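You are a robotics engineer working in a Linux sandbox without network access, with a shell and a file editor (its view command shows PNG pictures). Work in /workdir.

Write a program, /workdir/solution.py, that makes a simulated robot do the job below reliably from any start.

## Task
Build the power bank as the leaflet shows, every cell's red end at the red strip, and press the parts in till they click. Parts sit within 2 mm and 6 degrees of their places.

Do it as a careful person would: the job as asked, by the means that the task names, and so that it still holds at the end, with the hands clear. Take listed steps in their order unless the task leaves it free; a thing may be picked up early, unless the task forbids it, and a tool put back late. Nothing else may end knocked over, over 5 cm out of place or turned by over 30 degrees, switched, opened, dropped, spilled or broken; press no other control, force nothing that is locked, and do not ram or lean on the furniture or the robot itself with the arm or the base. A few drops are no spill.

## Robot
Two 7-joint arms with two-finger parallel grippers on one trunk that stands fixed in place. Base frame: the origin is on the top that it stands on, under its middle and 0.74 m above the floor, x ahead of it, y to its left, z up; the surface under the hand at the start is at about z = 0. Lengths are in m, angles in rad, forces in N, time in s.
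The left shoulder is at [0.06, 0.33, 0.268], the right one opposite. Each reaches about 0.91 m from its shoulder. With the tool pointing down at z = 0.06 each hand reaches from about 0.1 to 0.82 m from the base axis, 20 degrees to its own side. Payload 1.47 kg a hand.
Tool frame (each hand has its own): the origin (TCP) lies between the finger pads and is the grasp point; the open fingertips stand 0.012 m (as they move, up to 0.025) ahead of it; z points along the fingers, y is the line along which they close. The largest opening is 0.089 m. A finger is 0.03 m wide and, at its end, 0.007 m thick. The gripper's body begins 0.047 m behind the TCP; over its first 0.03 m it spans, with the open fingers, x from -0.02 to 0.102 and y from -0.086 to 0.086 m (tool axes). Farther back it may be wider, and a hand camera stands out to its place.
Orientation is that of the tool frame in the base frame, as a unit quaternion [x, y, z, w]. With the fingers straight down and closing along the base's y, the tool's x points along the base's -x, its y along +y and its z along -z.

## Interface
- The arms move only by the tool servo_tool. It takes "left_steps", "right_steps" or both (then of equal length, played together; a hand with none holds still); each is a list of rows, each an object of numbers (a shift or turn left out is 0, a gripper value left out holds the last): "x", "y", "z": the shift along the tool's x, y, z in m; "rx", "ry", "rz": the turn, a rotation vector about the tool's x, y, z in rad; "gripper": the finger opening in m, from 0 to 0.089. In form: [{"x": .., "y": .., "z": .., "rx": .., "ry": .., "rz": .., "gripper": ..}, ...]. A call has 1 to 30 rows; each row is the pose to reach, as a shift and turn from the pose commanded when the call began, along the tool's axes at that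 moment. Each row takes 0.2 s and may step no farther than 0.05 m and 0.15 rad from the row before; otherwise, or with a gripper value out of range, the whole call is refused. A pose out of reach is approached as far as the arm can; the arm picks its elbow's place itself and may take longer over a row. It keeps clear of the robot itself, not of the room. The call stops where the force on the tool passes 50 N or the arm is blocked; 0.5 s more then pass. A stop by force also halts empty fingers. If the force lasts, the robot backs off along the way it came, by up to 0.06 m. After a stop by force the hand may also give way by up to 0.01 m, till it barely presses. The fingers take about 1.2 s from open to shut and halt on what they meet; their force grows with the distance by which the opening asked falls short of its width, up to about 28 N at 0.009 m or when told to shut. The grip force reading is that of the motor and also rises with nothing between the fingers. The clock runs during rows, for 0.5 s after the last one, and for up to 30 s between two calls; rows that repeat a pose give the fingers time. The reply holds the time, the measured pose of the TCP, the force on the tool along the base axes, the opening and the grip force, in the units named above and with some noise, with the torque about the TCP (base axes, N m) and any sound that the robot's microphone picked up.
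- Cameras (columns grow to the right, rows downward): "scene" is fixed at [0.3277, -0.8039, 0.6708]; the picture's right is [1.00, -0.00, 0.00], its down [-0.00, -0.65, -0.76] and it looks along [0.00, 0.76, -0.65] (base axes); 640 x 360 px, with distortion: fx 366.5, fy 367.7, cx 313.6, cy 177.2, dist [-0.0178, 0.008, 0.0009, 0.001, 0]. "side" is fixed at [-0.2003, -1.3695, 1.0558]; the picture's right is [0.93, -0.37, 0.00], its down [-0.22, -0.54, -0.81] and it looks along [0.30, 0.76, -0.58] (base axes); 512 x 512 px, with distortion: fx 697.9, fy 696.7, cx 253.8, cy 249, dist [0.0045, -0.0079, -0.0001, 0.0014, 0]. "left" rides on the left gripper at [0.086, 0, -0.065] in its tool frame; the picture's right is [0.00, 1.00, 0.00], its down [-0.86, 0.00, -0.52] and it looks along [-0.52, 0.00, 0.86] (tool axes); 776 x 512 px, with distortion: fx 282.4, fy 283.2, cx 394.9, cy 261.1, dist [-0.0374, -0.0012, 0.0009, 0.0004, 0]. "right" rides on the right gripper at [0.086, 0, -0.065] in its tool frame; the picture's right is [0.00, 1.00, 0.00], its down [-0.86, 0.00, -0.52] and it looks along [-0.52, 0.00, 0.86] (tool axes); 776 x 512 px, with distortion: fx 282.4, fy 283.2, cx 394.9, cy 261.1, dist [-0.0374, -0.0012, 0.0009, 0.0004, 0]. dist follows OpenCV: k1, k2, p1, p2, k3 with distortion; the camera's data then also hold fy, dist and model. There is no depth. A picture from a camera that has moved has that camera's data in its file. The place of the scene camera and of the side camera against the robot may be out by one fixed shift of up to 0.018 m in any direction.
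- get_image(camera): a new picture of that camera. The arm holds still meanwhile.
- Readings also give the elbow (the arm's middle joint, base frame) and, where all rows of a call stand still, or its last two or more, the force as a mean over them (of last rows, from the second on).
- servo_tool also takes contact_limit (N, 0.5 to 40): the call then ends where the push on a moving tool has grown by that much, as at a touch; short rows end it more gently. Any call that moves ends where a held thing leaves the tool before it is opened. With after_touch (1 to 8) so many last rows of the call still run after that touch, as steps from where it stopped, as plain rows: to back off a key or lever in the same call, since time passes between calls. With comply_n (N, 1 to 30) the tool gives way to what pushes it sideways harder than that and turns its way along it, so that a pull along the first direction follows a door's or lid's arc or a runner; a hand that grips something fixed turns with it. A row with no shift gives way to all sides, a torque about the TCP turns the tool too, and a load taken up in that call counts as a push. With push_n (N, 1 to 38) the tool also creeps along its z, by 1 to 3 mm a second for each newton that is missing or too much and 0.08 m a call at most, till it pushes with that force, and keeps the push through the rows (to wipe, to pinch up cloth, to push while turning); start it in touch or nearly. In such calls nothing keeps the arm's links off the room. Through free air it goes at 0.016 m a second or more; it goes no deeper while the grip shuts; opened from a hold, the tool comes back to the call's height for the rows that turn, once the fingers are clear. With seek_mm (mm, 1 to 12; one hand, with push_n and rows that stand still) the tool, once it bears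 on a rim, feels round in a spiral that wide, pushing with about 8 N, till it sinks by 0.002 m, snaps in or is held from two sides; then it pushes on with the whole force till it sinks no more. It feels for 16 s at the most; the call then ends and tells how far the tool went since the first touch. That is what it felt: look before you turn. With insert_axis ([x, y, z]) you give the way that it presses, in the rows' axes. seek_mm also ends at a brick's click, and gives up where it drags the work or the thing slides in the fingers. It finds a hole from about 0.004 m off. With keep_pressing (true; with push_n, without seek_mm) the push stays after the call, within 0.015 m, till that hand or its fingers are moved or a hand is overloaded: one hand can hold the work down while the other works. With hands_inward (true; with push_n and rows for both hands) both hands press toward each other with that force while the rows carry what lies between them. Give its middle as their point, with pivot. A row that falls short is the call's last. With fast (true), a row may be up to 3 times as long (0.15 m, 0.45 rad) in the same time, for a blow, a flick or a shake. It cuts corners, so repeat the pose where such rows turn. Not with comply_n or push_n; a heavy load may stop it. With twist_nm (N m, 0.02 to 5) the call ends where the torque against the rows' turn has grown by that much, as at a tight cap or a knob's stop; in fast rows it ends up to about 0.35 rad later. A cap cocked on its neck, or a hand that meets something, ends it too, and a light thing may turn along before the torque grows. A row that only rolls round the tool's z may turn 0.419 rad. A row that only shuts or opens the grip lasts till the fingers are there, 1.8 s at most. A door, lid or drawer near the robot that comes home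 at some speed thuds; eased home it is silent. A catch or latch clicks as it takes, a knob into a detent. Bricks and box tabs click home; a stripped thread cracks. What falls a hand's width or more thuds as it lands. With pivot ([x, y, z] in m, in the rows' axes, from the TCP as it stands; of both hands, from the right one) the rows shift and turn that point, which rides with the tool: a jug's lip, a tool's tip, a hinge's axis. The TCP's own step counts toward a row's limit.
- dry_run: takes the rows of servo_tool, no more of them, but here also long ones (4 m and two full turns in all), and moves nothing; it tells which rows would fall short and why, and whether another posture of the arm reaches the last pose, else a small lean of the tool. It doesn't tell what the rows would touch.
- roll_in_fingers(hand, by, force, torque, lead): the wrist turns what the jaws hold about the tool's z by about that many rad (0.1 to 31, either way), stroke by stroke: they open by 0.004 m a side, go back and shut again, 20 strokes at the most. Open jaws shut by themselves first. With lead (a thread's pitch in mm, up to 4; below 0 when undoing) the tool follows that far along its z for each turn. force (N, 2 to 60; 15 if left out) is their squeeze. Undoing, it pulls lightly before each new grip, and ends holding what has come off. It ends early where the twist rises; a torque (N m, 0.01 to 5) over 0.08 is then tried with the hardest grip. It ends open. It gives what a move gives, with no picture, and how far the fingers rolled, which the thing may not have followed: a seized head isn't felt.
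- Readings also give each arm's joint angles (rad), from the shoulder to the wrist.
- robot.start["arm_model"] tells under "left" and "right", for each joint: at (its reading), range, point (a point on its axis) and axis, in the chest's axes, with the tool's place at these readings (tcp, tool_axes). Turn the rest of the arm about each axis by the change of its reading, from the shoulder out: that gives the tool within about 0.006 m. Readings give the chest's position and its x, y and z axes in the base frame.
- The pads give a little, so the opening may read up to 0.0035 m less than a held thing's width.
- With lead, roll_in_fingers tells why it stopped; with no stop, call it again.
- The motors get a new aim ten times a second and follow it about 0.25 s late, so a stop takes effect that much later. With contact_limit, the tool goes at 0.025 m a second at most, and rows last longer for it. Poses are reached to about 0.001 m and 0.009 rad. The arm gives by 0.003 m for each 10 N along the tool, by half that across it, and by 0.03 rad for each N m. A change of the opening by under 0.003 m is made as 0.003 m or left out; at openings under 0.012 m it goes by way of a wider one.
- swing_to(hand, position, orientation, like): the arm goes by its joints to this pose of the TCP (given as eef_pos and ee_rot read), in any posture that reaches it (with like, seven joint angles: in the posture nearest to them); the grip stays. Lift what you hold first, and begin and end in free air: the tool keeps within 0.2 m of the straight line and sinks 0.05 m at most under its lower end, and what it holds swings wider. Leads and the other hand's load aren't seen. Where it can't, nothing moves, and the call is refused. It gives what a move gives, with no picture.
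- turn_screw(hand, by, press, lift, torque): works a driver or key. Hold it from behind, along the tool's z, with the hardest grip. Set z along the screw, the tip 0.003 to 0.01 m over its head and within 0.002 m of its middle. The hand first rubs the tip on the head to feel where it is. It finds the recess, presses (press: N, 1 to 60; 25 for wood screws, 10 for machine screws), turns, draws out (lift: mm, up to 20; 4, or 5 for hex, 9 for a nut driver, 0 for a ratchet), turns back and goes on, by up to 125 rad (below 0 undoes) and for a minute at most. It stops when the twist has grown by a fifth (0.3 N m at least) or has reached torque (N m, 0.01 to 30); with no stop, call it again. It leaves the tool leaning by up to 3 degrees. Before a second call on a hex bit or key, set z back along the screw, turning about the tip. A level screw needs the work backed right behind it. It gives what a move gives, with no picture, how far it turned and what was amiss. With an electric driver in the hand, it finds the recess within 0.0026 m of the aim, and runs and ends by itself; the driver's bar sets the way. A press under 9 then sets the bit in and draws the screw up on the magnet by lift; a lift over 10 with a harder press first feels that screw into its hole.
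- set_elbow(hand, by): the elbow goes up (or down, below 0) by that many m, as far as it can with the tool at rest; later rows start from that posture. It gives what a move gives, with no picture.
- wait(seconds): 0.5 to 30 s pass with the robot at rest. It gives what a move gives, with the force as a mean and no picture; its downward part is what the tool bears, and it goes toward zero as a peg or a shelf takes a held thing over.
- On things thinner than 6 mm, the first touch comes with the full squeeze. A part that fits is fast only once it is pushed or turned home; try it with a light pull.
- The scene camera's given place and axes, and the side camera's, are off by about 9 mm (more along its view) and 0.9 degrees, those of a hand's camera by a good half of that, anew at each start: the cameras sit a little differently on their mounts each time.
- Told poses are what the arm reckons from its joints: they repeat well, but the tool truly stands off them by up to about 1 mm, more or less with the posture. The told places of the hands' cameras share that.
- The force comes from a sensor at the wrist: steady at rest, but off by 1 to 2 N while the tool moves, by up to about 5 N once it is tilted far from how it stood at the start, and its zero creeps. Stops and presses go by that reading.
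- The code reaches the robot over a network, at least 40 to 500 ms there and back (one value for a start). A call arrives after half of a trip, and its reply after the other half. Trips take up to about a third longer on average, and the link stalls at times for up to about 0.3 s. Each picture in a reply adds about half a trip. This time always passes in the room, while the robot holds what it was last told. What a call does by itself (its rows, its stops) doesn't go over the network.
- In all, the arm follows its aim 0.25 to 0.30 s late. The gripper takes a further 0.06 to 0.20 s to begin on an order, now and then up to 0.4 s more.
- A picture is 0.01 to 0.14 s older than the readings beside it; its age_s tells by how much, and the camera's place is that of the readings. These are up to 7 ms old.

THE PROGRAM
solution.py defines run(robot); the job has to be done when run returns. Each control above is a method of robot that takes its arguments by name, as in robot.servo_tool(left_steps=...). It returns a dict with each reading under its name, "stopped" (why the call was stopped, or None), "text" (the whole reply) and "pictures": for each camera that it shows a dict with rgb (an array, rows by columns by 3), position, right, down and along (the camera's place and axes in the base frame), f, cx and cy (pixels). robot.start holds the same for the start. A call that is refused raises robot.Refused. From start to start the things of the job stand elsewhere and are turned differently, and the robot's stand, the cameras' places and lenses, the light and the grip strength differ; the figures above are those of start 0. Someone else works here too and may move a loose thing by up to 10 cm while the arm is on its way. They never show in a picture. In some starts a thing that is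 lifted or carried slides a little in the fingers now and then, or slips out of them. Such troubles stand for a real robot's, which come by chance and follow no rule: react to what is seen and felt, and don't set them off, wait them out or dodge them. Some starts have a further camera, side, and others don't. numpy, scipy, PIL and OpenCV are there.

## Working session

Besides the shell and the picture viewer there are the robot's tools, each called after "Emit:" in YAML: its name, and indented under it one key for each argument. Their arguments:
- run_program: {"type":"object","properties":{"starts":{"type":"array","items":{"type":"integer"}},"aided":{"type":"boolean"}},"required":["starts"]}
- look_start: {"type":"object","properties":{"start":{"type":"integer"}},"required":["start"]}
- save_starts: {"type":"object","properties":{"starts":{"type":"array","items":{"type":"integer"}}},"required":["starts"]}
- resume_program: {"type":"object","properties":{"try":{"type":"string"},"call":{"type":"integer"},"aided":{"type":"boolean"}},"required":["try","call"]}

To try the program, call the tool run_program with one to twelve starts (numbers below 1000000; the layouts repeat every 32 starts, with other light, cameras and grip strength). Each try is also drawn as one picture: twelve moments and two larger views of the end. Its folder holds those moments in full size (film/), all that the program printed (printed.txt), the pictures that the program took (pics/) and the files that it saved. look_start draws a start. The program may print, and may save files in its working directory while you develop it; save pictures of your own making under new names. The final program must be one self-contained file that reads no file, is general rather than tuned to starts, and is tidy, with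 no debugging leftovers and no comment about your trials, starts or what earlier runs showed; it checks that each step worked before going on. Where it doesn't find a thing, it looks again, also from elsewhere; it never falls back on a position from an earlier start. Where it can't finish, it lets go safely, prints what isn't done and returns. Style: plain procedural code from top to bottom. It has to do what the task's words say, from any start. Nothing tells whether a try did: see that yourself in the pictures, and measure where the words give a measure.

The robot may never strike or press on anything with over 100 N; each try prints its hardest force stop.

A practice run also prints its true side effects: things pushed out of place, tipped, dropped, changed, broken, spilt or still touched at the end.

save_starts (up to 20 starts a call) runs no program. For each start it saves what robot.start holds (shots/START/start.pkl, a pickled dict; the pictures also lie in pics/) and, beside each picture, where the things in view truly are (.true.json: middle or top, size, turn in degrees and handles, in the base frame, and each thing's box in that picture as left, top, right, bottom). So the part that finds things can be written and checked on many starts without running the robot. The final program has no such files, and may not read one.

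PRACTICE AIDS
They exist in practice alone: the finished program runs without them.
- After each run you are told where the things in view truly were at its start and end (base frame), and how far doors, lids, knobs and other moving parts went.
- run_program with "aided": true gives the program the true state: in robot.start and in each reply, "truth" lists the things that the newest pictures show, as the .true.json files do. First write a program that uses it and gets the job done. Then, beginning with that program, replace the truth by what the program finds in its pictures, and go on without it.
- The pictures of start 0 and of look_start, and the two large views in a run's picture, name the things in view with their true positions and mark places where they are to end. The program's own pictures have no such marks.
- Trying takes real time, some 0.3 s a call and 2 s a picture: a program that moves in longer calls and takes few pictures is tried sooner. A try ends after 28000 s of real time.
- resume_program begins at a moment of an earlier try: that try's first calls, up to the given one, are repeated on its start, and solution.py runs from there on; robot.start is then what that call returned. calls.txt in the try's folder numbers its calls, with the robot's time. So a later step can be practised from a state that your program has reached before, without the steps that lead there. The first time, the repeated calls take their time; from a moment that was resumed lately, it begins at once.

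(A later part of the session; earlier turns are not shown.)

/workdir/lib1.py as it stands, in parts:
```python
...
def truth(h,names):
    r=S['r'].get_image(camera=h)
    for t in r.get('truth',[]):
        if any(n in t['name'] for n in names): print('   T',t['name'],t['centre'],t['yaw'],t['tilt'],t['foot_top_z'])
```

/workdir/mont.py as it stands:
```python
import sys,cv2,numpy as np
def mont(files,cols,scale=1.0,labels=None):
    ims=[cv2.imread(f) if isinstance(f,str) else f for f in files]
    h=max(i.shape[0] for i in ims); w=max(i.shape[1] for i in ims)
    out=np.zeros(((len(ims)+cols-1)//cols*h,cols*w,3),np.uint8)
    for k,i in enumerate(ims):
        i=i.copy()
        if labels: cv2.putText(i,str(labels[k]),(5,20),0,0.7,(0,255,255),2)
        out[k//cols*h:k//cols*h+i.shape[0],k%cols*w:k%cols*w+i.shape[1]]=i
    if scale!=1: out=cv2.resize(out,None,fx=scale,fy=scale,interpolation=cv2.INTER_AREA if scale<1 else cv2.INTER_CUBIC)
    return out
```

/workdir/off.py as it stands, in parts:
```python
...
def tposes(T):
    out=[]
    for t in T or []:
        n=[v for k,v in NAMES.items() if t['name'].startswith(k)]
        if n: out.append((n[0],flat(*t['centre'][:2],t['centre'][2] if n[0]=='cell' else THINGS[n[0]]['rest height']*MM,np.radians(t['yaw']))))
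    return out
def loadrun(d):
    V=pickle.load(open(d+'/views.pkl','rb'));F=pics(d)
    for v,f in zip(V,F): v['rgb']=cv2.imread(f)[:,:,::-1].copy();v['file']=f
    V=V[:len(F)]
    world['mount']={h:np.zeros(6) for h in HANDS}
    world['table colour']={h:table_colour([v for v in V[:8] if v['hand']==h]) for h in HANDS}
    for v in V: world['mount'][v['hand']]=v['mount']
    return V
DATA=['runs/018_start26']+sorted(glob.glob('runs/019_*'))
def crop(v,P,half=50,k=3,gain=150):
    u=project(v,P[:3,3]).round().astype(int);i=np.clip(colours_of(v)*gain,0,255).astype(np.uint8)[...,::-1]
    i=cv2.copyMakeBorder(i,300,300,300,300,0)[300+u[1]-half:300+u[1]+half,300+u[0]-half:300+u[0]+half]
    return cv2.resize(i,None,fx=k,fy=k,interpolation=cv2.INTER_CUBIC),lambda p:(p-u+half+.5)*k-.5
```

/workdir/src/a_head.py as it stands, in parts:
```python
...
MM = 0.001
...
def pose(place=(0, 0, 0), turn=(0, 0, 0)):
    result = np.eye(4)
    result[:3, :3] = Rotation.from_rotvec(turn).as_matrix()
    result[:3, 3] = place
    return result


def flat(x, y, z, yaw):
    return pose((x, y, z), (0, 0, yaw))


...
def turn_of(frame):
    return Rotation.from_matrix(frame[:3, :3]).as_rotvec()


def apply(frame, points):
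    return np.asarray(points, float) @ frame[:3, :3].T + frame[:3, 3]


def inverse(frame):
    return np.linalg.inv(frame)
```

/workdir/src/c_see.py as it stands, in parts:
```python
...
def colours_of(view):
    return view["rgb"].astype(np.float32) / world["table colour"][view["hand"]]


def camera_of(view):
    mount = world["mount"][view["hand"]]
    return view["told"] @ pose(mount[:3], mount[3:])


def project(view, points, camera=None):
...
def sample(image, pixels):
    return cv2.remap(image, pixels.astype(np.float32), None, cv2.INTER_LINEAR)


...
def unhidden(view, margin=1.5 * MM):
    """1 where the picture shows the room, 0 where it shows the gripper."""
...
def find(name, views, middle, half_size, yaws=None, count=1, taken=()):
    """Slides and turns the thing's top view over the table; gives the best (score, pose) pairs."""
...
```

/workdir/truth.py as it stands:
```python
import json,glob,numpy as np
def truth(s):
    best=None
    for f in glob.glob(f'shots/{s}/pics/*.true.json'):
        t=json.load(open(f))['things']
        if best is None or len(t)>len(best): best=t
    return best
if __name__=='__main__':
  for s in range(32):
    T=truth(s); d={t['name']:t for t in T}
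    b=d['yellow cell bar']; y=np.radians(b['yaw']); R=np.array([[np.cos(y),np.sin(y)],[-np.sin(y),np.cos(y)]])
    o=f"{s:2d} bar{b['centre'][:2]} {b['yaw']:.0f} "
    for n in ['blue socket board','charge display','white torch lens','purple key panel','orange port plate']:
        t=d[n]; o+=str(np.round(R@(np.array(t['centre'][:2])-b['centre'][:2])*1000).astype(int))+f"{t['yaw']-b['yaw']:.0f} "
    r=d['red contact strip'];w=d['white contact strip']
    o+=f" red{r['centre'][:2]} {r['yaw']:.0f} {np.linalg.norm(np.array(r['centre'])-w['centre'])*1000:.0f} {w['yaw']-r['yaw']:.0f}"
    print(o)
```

View /workdir/v/m1.png

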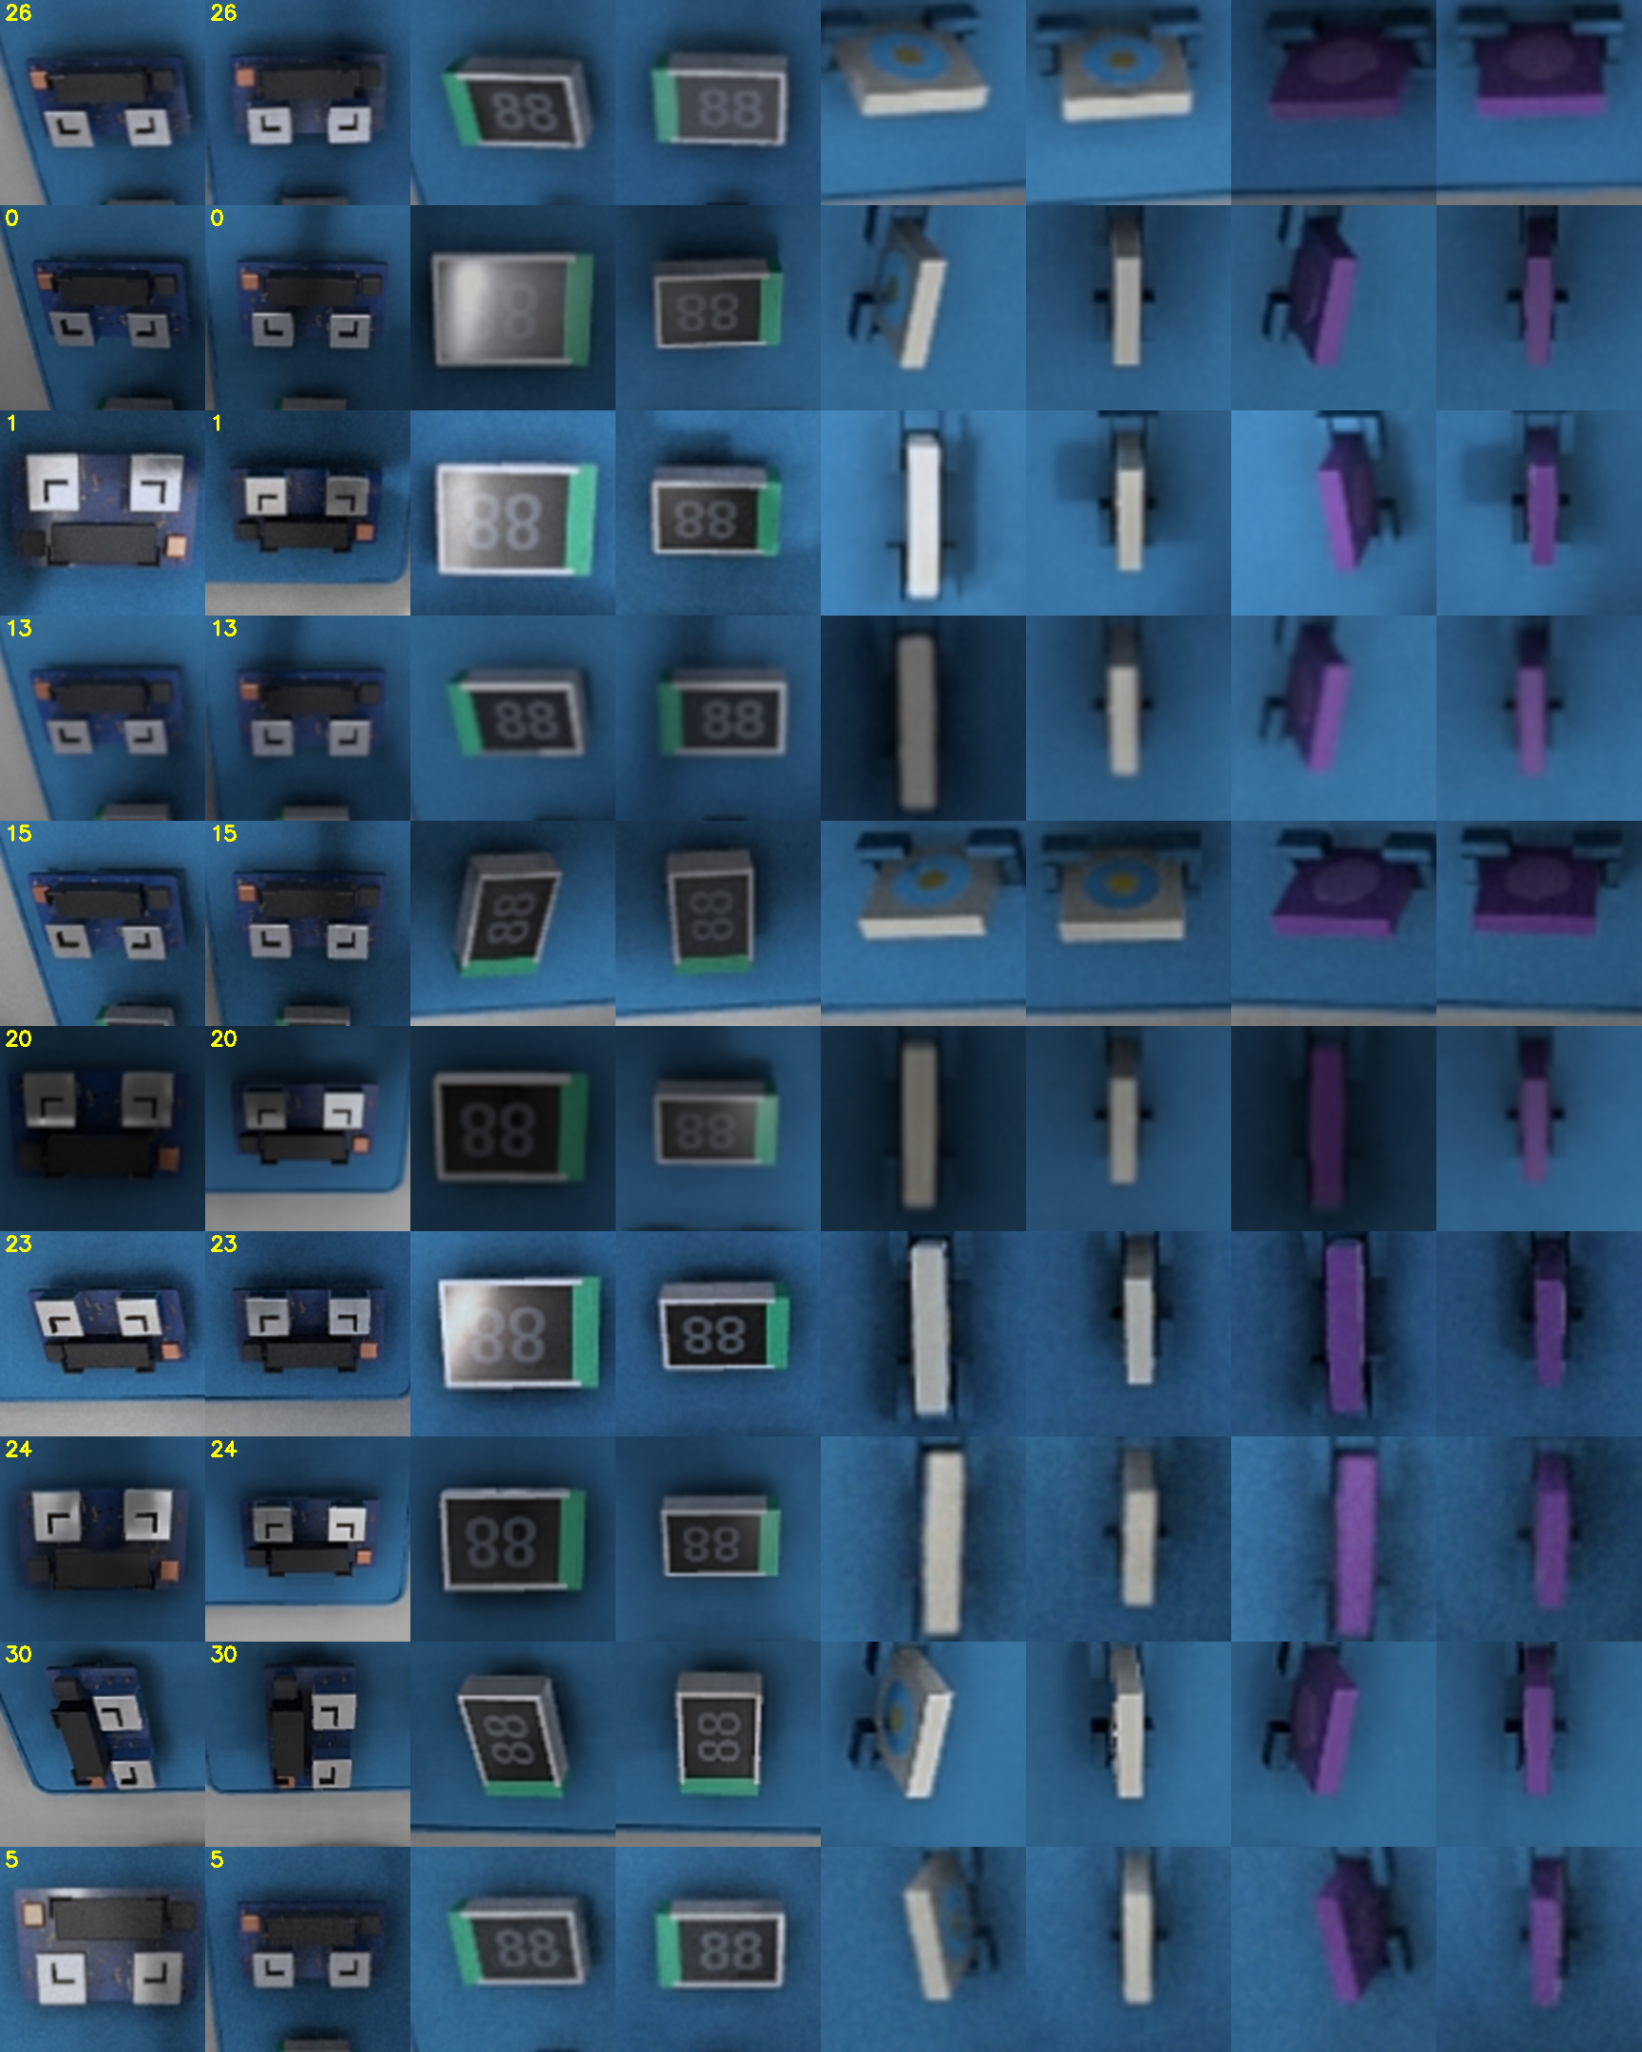

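```bash
cd /workdir/src && cat > k_things.py <<'E'
# ---------------------------------------------------------------- the things

# Mixtures of red, green and blue in which a part stands out from what is round it.
TINTS = {"light": (1, 0, 0), "shade": (0, -1, 0), "red": (1, -1, 0), "orange": (1, 0, -1), "yellow": (0.5, 0.5, -1),
         "purple": (1, -0.6, 0), "green": (-0.3, 1, -0.7), "not orange": (-1, 0, 1)}
CELL_RADIUS = 9.2

# Each thing's frame lies in the middle of its top face (a cell's on its axis); all in mm.
#   half size, depth: its extent;  rest height: of its frame, before the work
#   top view: painted patches (paint, half size, centre), later ones on top;  grain: the step for finding it
#   rims: rectangles (tint, half size, centre) of its top face that hold more of the tint than their surroundings
THINGS = {
    "jig": {"half size": (126, 57), "rest height": 13, "grain": 3, "least score": 0.2,
            "top view": [("wood", (126, 57), (0, 0)), ("dark", (110, 42), (0, 0))]},
    "red strip": {"half size": (85, 2), "depth": 17, "rest height": 21, "grain": 2, "least score": 0.15,
                  "top view": [("red", (85, 2), (0, 0))], "rims": [("red", (85, 2), (0, 0))]},
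    "white strip": {"half size": (85, 2), "depth": 17, "rest height": 21, "grain": 2, "least score": 0.15,
                    "top view": [("white", (85, 2), (0, 0))], "rims": [("light", (85, 2), (0, 0))]},
    "board": {"half size": (14, 25), "depth": 8, "rest height": 22, "grain": 1.5, "least score": 0.05,
              "top view": [("navy", (14, 25), (0, 0)), ("dark", (6, 16), (-7, 0)), ("grey", (6.4, 6.5), (7.6, 12.9)), ("grey", (6.4, 6.5), (7.6, -12.9))],
              "rims": [("light", (6.4, 6.5), (7.6, 12.9)), ("light", (6.4, 6.5), (7.6, -12.9))]},
    "display": {"half size": (9, 14), "depth": 8, "rest height": 18, "grain": 1.5, "least score": 0.05,
                "top view": [("grey", (9, 14), (0, 0)), ("green", (9, 2), (0, -12))],
                "rims": [("light", (9, 12), (0, 2)), ("shade", (7.5, 11.2), (0, 1.2)), ("green", (9, 2), (0, -12))]},
    "plate": {"half size": (1.5, 29), "depth": 19, "rest height": 23, "grain": 1.5, "least score": 0.05,
              "top view": [("orange", (1.5, 29), (0, 0))], "rims": [("orange", (1.5, 29), (0, 0))]},
    "lens": {"half size": (10, 2), "depth": 19, "rest height": 23, "grain": 1.5, "least score": 0.05,
             "top view": [("grey", (10, 2), (0, 0))], "rims": [("light", (10, 2), (0, 0))]},
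    "key": {"half size": (10, 2), "depth": 19, "rest height": 23, "grain": 1.5, "least score": 0.05,
            "top view": [("purple", (10, 2), (0, 0))], "rims": [("purple", (10, 2), (0, 0))]},
    "cell": {"half size": (9.2, 32.5), "depth": 9.2, "rest height": 12, "grain": 2, "least score": 0.2,
             "top view": [("green", (9.2, 32.5), (0, 0)), ("red", (9.2, 5), (0, 27.5))]},
    "bar": {"half size": (88, 9), "depth": 3, "rest height": 17, "grain": 2.5, "least score": 0.3,
            "top view": [("yellow", (88, 9), (0, 0))], "rims": [("yellow", (88, 9), (0, 0))]},
    "cover": {"half size": (110, 42), "depth": 15.5, "rest height": 21, "grain": 3, "least score": 0.3,
              "top view": [("orange", (110, 42), (0, 0)), ("", (45, 10), (0, 0)), ("", (9, 13.5), (83.5, 0))],
              "rims": [("orange", (110, 42), (0, 0)), ("not orange", (9.25, 13.5), (83.5, 0))]},
}


E
python3 - <<'E'
s=open('c_see.py').read()
s=s.replace('''    "dark":''','''    "grey": (0, 999, -1, 0.32, 0.18, 9),
    "dark":''')
open('c_see.py','w').write(s)
E
cat > e_fit.py <<'E'
# ---------------------------------------------------------------- fine places of the parts

def cell_edges(eye):
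    """A cell's flanks as seen from the eye, its far end and the border of its red end."""
    toward = np.arctan2(eye[0], eye[2])
    spread = np.arccos(min(CELL_RADIUS / np.hypot(eye[0], eye[2]), 1))
    outward = lambda angle: np.array([np.sin(angle), 0, np.cos(angle)])
    edges = [("green", CELL_RADIUS * outward(toward + side * spread) + (0, y, 0), outward(toward + side * spread))
             for side in (-1, 1) for y in np.linspace(-29, 19, 14)]
    for angle in toward + np.linspace(-0.8, 0.8, 6):
        edges.append(("red", CELL_RADIUS * outward(angle) + (0, 22.5, 0), (0, -1, 0)))
        edges.append(("green", CELL_RADIUS * outward(angle) + (0, -32.5, 0), (0, -1, 0)))
    return edges


def rim_edges(name):
    edges = []
    for tint, half, centre in THINGS[name]["rims"]:
        for axis in (0, 1):
            along = half[1 - axis] - min(1.5, 0.5 * half[1 - axis])
            for side in (-1, 1):
                for offset in np.linspace(-along, along, int(np.clip(along, 4, 14))):
                    point, normal = np.r_[centre, 0.0], np.zeros(3)
                    point[axis] += side * half[axis]
                    point[1 - axis] += offset
                    normal[axis] = side
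                    edges.append((tint, point, normal))
    return edges


def contrast(colours, tints, pixels, normals):
    """How much more of its tint each edge point has a pixel inside than a pixel outside."""
    inside, outside = (sample(colours, pixels + side * normals) for side in (-1, 1))
    return ((inside - outside) * tints).sum(-1) / ((inside + outside).mean(-1) + 0.25)


def fit_edges(name, views, guess, frame, search, doubt, margin=1.5 * MM):
    """Moves the part from the guess till its edges lie on those in the views.

    search and doubt give, for shifts and turns about the frame's axes, how far to try and how far the guess
    may be off. Gives the pose and the share of the edge points in sight that agree with it.
    """
    moved = lambda change: frame @ pose(change[:3], change[3:]) @ inverse(frame) @ guess
    seen = []
    for view in views:
        eye = apply(inverse(guess), camera_of(view)[:3, 3]) / MM
        tints, points, normals = zip(*(cell_edges(eye) if name == "cell" else rim_edges(name)))
        points, normals = np.array(points) * MM, np.array(normals, float)
        pixels, ahead = (project(view, apply(guess, points + shift * normals)) for shift in (0, MM))
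        along = np.cross(normals, [0, 0, 1]) if name != "cell" else np.where(normals[:, 1:2] == 0, [0, 1, 0], np.cross(points, [0, 1, 0]) * 100)
        tangent = project(view, apply(guess, points + MM * along)) - pixels
        across = tangent[:, ::-1] * [1, -1] / np.linalg.norm(tangent, axis=1, keepdims=True)
        across *= np.sign((across * (ahead - pixels)).sum(1, keepdims=True))
        clear = sample(unhidden(view, margin), pixels[None])[0] > 0.99
        if clear.any():
            colours = cv2.GaussianBlur(colours_of(view), (0, 0), 0.6)
            seen.append((view, colours, np.array([TINTS[tint] for tint in tints])[clear], points[clear], across[clear]))
    if not seen:
        return guess, 0.0

    lever = max(THINGS[name]["half size"]) * MM
    steps = [0.8 * MM] * 3 + [0.8 * MM / lever] * 3
    ranges = [np.arange(-int(span / step), int(span / step) + 1) * step for span, step in zip(search, steps)]
    changes = np.stack(np.meshgrid(*ranges), -1).reshape(-1, 6)
    turns = Rotation.from_rotvec(changes[:, 3:]).as_matrix()
    score = -0.02 * ((changes / doubt) ** 2).sum(1)
    for view, colours, tints, points, across in seen:
        tried = apply(inverse(frame) @ guess, points) @ turns.transpose(0, 2, 1) + changes[:, None, :3]
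        score += np.tanh(contrast(colours, tints, project(view, apply(frame, tried)), 1.3 * across) / 0.2).sum(1) / 3
    change = changes[score.argmax()]

    offsets = np.arange(-3, 3.01, 0.25)
    for _ in range(2):
        targets = []
        for view, colours, tints, points, across in seen:
            pixels = project(view, apply(moved(change), points))
            profile = contrast(colours, tints, pixels + offsets[:, None, None] * across, across)
            strength = profile.max(0)
            crest = np.maximum(profile - 0.7 * strength, 0) + 1e-9
            sharp = (strength > 0.04) & (np.abs(offsets[profile.argmax(0)]) < 3)
            targets.append(((pixels * across).sum(1) + offsets @ crest / crest.sum(0), sharp))

        def misses(change):
            return np.concatenate([((project(view, apply(moved(change), points)) * across).sum(1) - target)[sharp]
                                   for (view, _, _, points, across), (target, sharp) in zip(seen, targets)])

        change = least_squares(lambda x: np.r_[misses(x) / 0.7, x / doubt], change, loss="soft_l1", x_scale=doubt).x
    note_fit(name, seen, targets, moved(change))
    return moved(change), (np.abs(misses(change)) < 1.3).sum() / sum(len(sharp) for _, sharp in targets)


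def fit_resting(name, views, guess):
    loose = name in ("cell", "cover")
    height, tilt = (4 * MM, 0.04) if loose else (0.5 * MM, 0.004)
    search = [6 * MM, 6 * MM, 0, 0, 0, 3 * MM / (max(THINGS[name]["half size"]) * MM)]
    doubt = np.array([6 * MM, 6 * MM, height, tilt, 1e-4 if name == "cell" else tilt, 0.2])
    return fit_edges(name, views, guess, guess, search, doubt)


E
cd .. && cat >> off.py <<'E'
LAST={}
def note_fit(name,seen,targets,P): LAST.update(seen=seen,targets=targets,P=P)
def drawfit(i,half=60,k=3,centre=None):
    v,_,_,pts,ac=LAST['seen'][i];t,sharp=LAST['targets'][i];P=LAST['P']
    im,f=crop(v,P if centre is None else centre,half,k);im=np.ascontiguousarray(im);px=project(v,apply(P,pts));e=t-(px*ac).sum(1)
    for p,a,ee,s in zip(px,ac,e,sharp):
        cv2.circle(im,tuple((f(p)*16).astype(int)),20,(0,255,0) if s and abs(ee)<1.3 else (0,0,255),-1,cv2.LINE_AA,4)
    return im
E
cat > t4.py <<'E'
from off import *
from collections import defaultdict
rng=np.random.default_rng(0);ERR=defaultdict(list);RES=defaultdict(list);bad=[];lab=[]
for d in DATA:
    V=loadrun(d);s=int(d.split('start')[1]);T=tposes(truth(s));o=''
    groups=[]
    for v in V[18:]:
        if groups and groups[-1][0]['tag']==v['tag'] and len(groups[-1])<2 and np.linalg.norm(groups[-1][0]['tool'][:3,3]-v['tool'][:3,3])<.08: groups[-1].append(v)
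        else: groups.append([v])
    for g in groups:
        n=g[0]['tag'];aim=apply(g[-1]['tool'],[0,0,.1])
        if n=='cover': P=find(n,g,aim[:2],(.03,.03))[0][1]
        else: P=min((p for m,p in T if m==n),key=lambda p:np.linalg.norm(p[:3,3]-aim))
        G=P@flat(*rng.uniform(-.003,.003,2),0,rng.uniform(-1,1)*1.5/max(THINGS[n]['half size']))
        if n=='cell': G[2,3]=.012
        F,sup=fit_resting(n,g,G);e=inverse(P)@F;e=np.r_[e[:3,3]*1000,np.degrees(turn_of(e))];ERR[n].append(np.r_[e,sup])
        for (v,_,ti,pts,ac),(t,sharp) in zip(LAST['seen'],LAST['targets']):
            px=project(v,apply(F,pts));r=t-(px*ac).sum(1);sc=np.linalg.norm(camera_of(v)[:3,3]-F[:3,3])/282*1000
            if n=='cell':
                for p,rr,sh in zip(pts,r,sharp):
                    if sh: RES[n,'flank' if -.03<p[1]<.02 else round(p[1]*1000)].append(rr*sc)
            else:
                E=rim_edges(n);PP=np.array([e_[1] for e_ in E])*MM;TT=np.array([TINTS[e_[0]] for e_ in E])
                for p,tt,rr,sh in zip(pts,ti,r,sharp):
                    e_=E[(np.abs(PP-p).sum(1)+np.abs(TT-tt).sum(1)).argmin()];ax=int(abs(e_[2][1]))
                    if sh: RES[n,e_[0],'xy'[ax],round(e_[1][ax],1)].append(rr*sc)
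        if sup<.7 or (n!='cover' and np.abs(e[:2]).max()>1.6): bad+=[drawfit(i,70,2) for i in range(len(LAST['seen']))];lab+=['%d %s %.2f'%(s,n,sup)]*len(LAST['seen'])
for n,e in ERR.items(): e=np.array(e);print(n,'mean',e.mean(0).round(2).tolist(),'sd',e.std(0).round(2).tolist(),'minsup %.2f'%e[:,6].min())
print('; '.join('%s %.2f'%(' '.join(map(str,k)),np.median(r)) for k,r in RES.items()))
if bad: cv2.imwrite('v/m1.png',mont(bad[:24],6,1,lab))
print(lab)
E
time python3 t4.py
```

```text
cell mean [0.14, 1.02, 0.22, 1.35, -0.01, 0.1, 0.91] sd [1.02, 1.45, 1.44, 3.83, 0.05, 0.93, 0.08] minsup 0.61
red strip mean [0.29, -0.26, 0.83, 0.0, 0.01, 0.05, 0.87] sd [0.87, 0.87, 0.19, 0.0, 0.08, 0.53, 0.08] minsup 0.74
white strip mean [0.14, -0.47, 0.85, 0.0, 0.02, 0.04, 0.91] sd [0.78, 0.95, 0.21, 0.0, 0.07, 0.54, 0.12] minsup 0.65
board mean [-0.35, 0.6, 1.6, -0.02, -0.01, 0.3, 0.94] sd [0.62, 0.54, 0.53, 0.04, 0.17, 0.38, 0.06] minsup 0.76
display mean [-0.16, 0.76, 0.73, 0.01, 0.06, 0.16, 0.83] sd [0.57, 0.67, 0.44, 0.08, 0.15, 0.45, 0.05] minsup 0.77
lens mean [-0.02, 0.54, 0.87, -0.01, 0.01, 0.32, 0.91] sd [0.68, 0.95, 0.64, 0.01, 0.04, 0.42, 0.09] minsup 0.69
bar mean [0.17, 0.56, 1.13, -0.01, -0.05, 0.17, 0.97] sd [0.47, 0.83, 0.39, 0.04, 0.17, 0.36, 0.06] minsup 0.79
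cover mean [0.78, 0.14, 1.63, 0.88, 0.52, 0.27, 0.97] sd [1.37, 0.83, 2.6, 1.36, 0.78, 0.85, 0.03] minsup 0.90
key mean [0.23, 0.59, 0.59, -0.01, 0.01, 0.08, 0.93] sd [0.65, 0.93, 0.55, 0.01, 0.04, 0.51, 0.08] minsup 0.73
plate mean [-0.24, 0.76, 0.45, -0.04, 0.0, 0.09, 0.93] sd [0.58, 0.75, 0.2, 0.06, 0.02, 0.42, 0.08] minsup 0.69
cell flank -0.26; cell 22 -0.13; cell -32 0.16; red strip red x -85.0 0.05; red strip red y -2.0 0.46; red strip red y 2.0 0.43; red strip red x 85.0 0.05; white strip light x -85.0 0.04; white strip light y -2.0 0.38; white strip light y 2.0 0.38; white strip light x 85.0 0.03; board light x 1.2 0.37; board light x 14.0 0.35; board light y 6.4 0.26; board light y 19.4 0.31; board light y -19.4 0.27; board light y -6.4 0.21; display light x -9.0 0.37; display light x 9.0 0.38; display light y -10.0 1.07; display light y 14.0 0.07; display shade x -7.5 -0.01; display shade x 7.5 -0.03; display shade y -10.0 -0.50; display shade y 12.4 -0.36; display green x -9.0 0.08; display green x 9.0 0.07; display green y -14.0 0.68; display green y -10.0 0.59; lens light x -10.0 0.19; lens light x 10.0 0.21; lens light y -2.0 0.31; lens light y 2.0 0.34; bar yellow x -88.0 -0.03; bar yellow x 88.0 -0.02; bar yellow y -9.0 0.29; bar yellow y 9.0 0.28; cover orange x 110.0 0.02; cover orange y -42.0 0.09; cover orange y 42.0 0.14; cover not orange x 74.2 -0.39; cover not orange x 92.8 -0.38; cover not orange y -13.5 0.46; cover not orange y 13.5 0.31; cover orange x -110.0 0.03; key purple x -10.0 0.13; key purple x 10.0 0.17; key purple y -2.0 0.20; key purple y 2.0 0.23; plate orange x -1.5 0.39; plate orange x 1.5 0.40; plate orange y -29.0 0.04; plate orange y 29.0 0.08
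['0 cell 0.97', '1 cell 0.88', '1 cell 0.88', '13 cell 0.80', '13 cell 0.80', '13 cell 0.71', '13 cell 0.71', '13 plate 0.97', '13 plate 0.97', '15 cell 0.93', '15 cell 0.93', '15 board 1.00', '15 board 1.00', '20 red strip 0.80', '20 red strip 0.80', '20 white strip 1.00', '20 white strip 1.00', '20 cell 0.84', '20 cell 0.84', '20 cell 0.61', '20 cell 0.61', '20 cell 0.93', '20 cell 0.93', '23 cell 1.00', '24 white strip 0.97', '24 white strip 0.97', '24 lens 0.69', '24 lens 0.69', '24 bar 0.79', '24 bar 0.79', '24 key 0.73', '24 key 0.73', '24 plate 0.69', '24 plate 0.69', '30 white strip 0.65', '30 white strip 0.65', '8 display 0.83', '8 display 0.83', '9 cell 0.96', '9 cell 0.96', '9 display 0.78', '9 display 0.78', '9 lens 0.83', '9 lens 0.83', '9 bar 0.92', '9 bar 0.92', '9 key 0.88', '9 key 0.88']
real	0m16.184s
user	0m15.921s
sys	0m0.268s
```

View /workdir/v/m1.png

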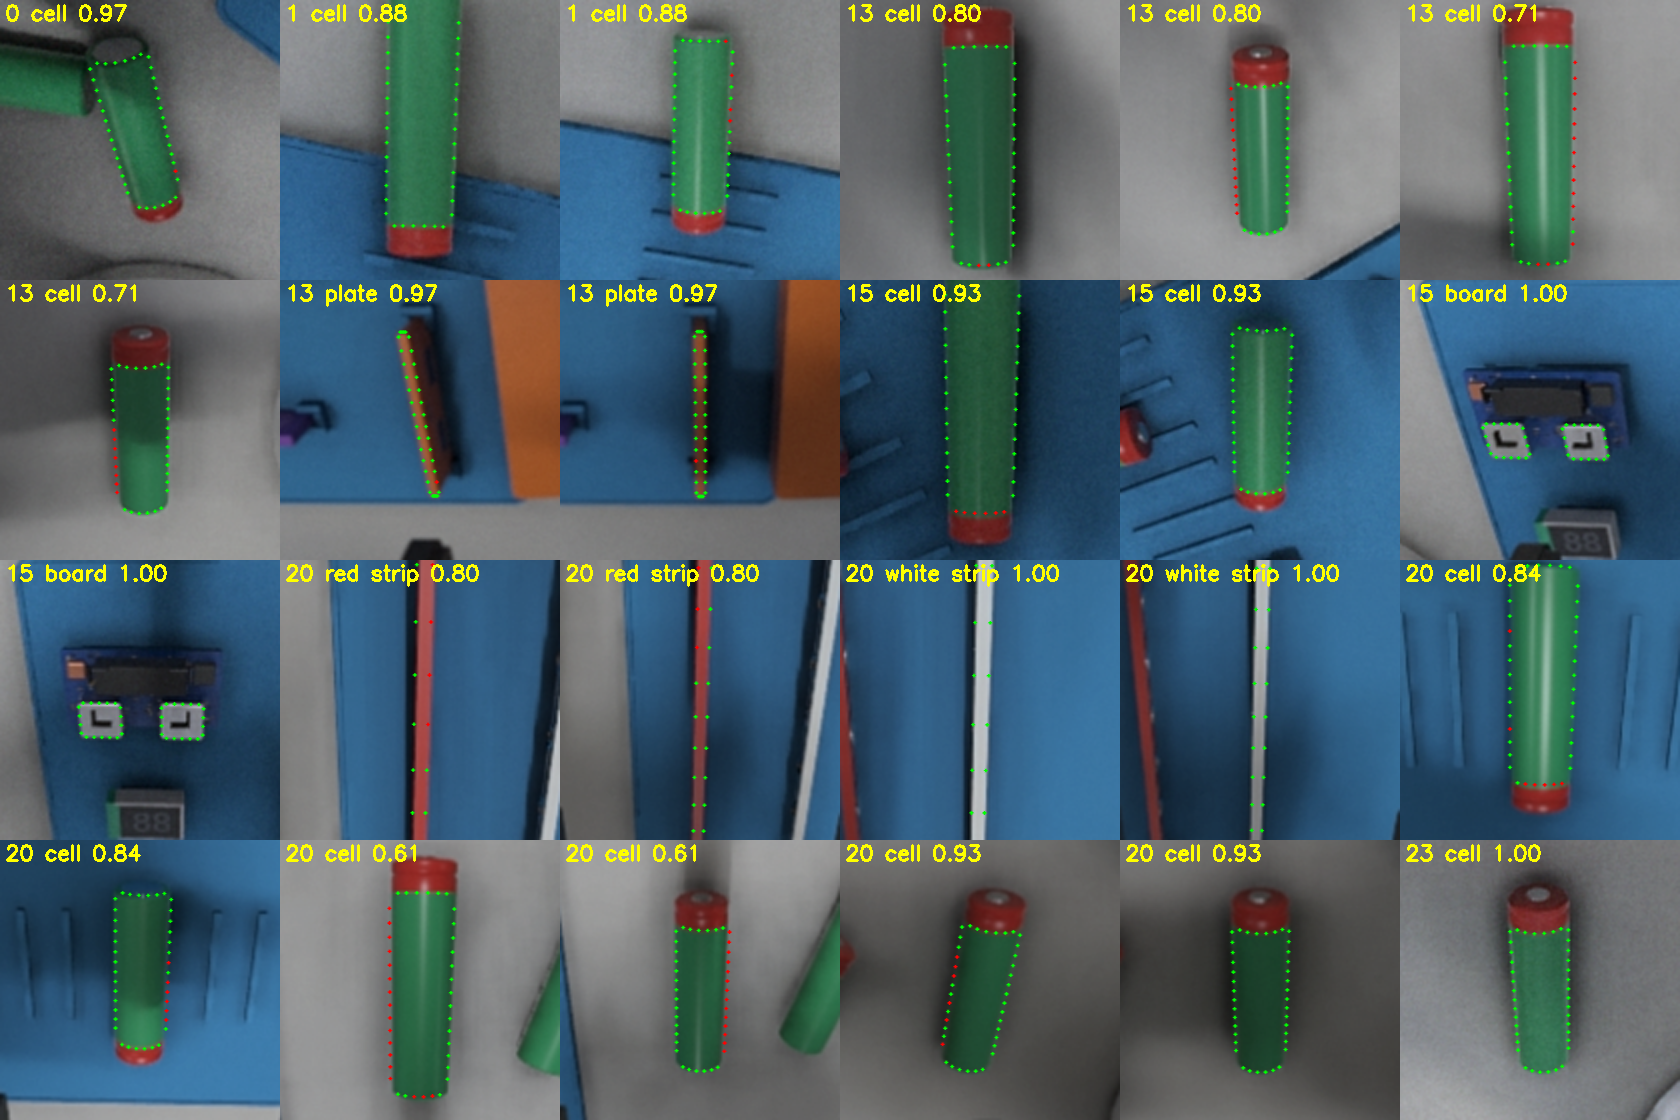

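```bash
cd /workdir; ls; ls src; cat mk.sh; wc -l src/*; cat src/a_head.py src/k_things.py
```

```text
__pycache__
ba.py
ba2.py
ba3.py
ba7.pkl
body.py
col.py
e7.pkl
geo.py
geo2.py
geo3.py
kin.py
kin0.py
kin2.py
lay.py
lib0.py
lib1.py
mk.sh
mont.py
off.py
pics
runs
shots
solution.py
src
start0
t1.py
t2.py
t3.py
t4.py
truth.py
v
vis.py
a_head.py
b_arm.py
c_see.py
d_case.py
e_fit.py
f_plan.py
k_things.py
t_data.py
t_map.py
t_survey.py
y_dbg.py
#!/bin/bash
cd /workdir/src && cat "$@" > ../solution.py && python3 -m py_compile ../solution.py && wc -l ../solution.py
   61 src/a_head.py
  167 src/b_arm.py
  151 src/c_see.py
   72 src/d_case.py
   99 src/e_fit.py
   32 src/f_plan.py
   40 src/k_things.py
   30 src/t_data.py
   29 src/t_map.py
   12 src/t_survey.py
   24 src/y_dbg.py
  717 total
"""Builds the power bank kit, guided by the two hand cameras.

Poses are 4 x 4 matrices in the base frame; lengths are in metres unless a name says mm.
"""
import cv2
import numpy as np
from scipy.optimize import least_squares
from scipy.spatial.transform import Rotation

MM = 0.001
HANDS = ("left", "right")
SHOULDER = {"left": np.array([0.06, 0.33]), "right": np.array([0.06, -0.33])}
OUTER_SIDE = {"left": 1, "right": -1}
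TRAVEL_HEIGHT = 0.11

# What the program has learnt so far: readings, camera corrections, places of things.
world = {}


# ---------------------------------------------------------------- poses

def wrap(angle):
    return (angle + np.pi) % (2 * np.pi) - np.pi


def pose(place=(0, 0, 0), turn=(0, 0, 0)):
    result = np.eye(4)
    result[:3, :3] = Rotation.from_rotvec(turn).as_matrix()
    result[:3, 3] = place
    return result


def flat(x, y, z, yaw):
    return pose((x, y, z), (0, 0, yaw))


def pointing_down(x, y, z, heading):
    """The tool with its fingers down and its camera toward the heading."""
    return flat(x, y, z, heading) @ np.diag([1.0, -1.0, -1.0, 1.0])


def raised(frame, by):
    return pose((0, 0, by)) @ frame


def yaw_of(frame):
    return np.arctan2(frame[1, 0], frame[0, 0])


def turn_of(frame):
    return Rotation.from_matrix(frame[:3, :3]).as_rotvec()


def apply(frame, points):
    return np.asarray(points, float) @ frame[:3, :3].T + frame[:3, 3]


def inverse(frame):
    return np.linalg.inv(frame)


# ---------------------------------------------------------------- the things

# Mixtures of red, green and blue in which a part stands out from what is round it.
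TINTS = {"light": (1, 0, 0), "shade": (0, -1, 0), "red": (1, -1, 0), "orange": (1, 0, -1), "yellow": (0.5, 0.5, -1),
         "purple": (1, -0.6, 0), "green": (-0.3, 1, -0.7), "not orange": (-1, 0, 1)}
CELL_RADIUS = 9.2

# Each thing's frame lies in the middle of its top face (a cell's on its axis); all in mm.
#   half size, depth: its extent;  rest height: of its frame, before the work
#   top view: painted patches (paint, half size, centre), later ones on top;  grain: the step for finding it
#   rims: rectangles (tint, half size, centre) of its top face that hold more of the tint than their surroundings
THINGS = {
    "jig": {"half size": (126, 57), "rest height": 13, "grain": 3, "least score": 0.2,
            "top view": [("wood", (126, 57), (0, 0)), ("dark", (110, 42), (0, 0))]},
    "red strip": {"half size": (85, 2), "depth": 17, "rest height": 21, "grain": 2, "least score": 0.15,
                  "top view": [("red", (85, 2), (0, 0))], "rims": [("red", (85, 2), (0, 0))]},
    "white strip": {"half size": (85, 2), "depth": 17, "rest height": 21, "grain": 2, "least score": 0.15,
                    "top view": [("white", (85, 2), (0, 0))], "rims": [("light", (85, 2), (0, 0))]},
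    "board": {"half size": (14, 25), "depth": 8, "rest height": 22, "grain": 1.5, "least score": 0.05,
              "top view": [("navy", (14, 25), (0, 0)), ("dark", (6, 16), (-7, 0)), ("grey", (6.4, 6.5), (7.6, 12.9)), ("grey", (6.4, 6.5), (7.6, -12.9))],
              "rims": [("light", (6.4, 6.5), (7.6, 12.9)), ("light", (6.4, 6.5), (7.6, -12.9))]},
    "display": {"half size": (9, 14), "depth": 8, "rest height": 18, "grain": 1.5, "least score": 0.05,
                "top view": [("grey", (9, 14), (0, 0)), ("green", (9, 2), (0, -12))],
                "rims": [("light", (9, 12), (0, 2)), ("shade", (7.5, 11.2), (0, 1.2)), ("green", (9, 2), (0, -12))]},
    "plate": {"half size": (1.5, 29), "depth": 19, "rest height": 23, "grain": 1.5, "least score": 0.05,
              "top view": [("orange", (1.5, 29), (0, 0))], "rims": [("orange", (1.5, 29), (0, 0))]},
    "lens": {"half size": (10, 2), "depth": 19, "rest height": 23, "grain": 1.5, "least score": 0.05,
             "top view": [("grey", (10, 2), (0, 0))], "rims": [("light", (10, 2), (0, 0))]},
    "key": {"half size": (10, 2), "depth": 19, "rest height": 23, "grain": 1.5, "least score": 0.05,
            "top view": [("purple", (10, 2), (0, 0))], "rims": [("purple", (10, 2), (0, 0))]},
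    "cell": {"half size": (9.2, 32.5), "depth": 9.2, "rest height": 12, "grain": 2, "least score": 0.2,
             "top view": [("green", (9.2, 32.5), (0, 0)), ("red", (9.2, 5), (0, 27.5))]},
    "bar": {"half size": (88, 9), "depth": 3, "rest height": 17, "grain": 2.5, "least score": 0.3,
            "top view": [("yellow", (88, 9), (0, 0))], "rims": [("yellow", (88, 9), (0, 0))]},
    "cover": {"half size": (110, 42), "depth": 15.5, "rest height": 21, "grain": 3, "least score": 0.3,
              "top view": [("orange", (110, 42), (0, 0)), ("", (45, 10), (0, 0)), ("", (9, 13.5), (83.5, 0))],
              "rims": [("orange", (110, 42), (0, 0)), ("not orange", (9.25, 13.5), (83.5, 0))]},
}
```

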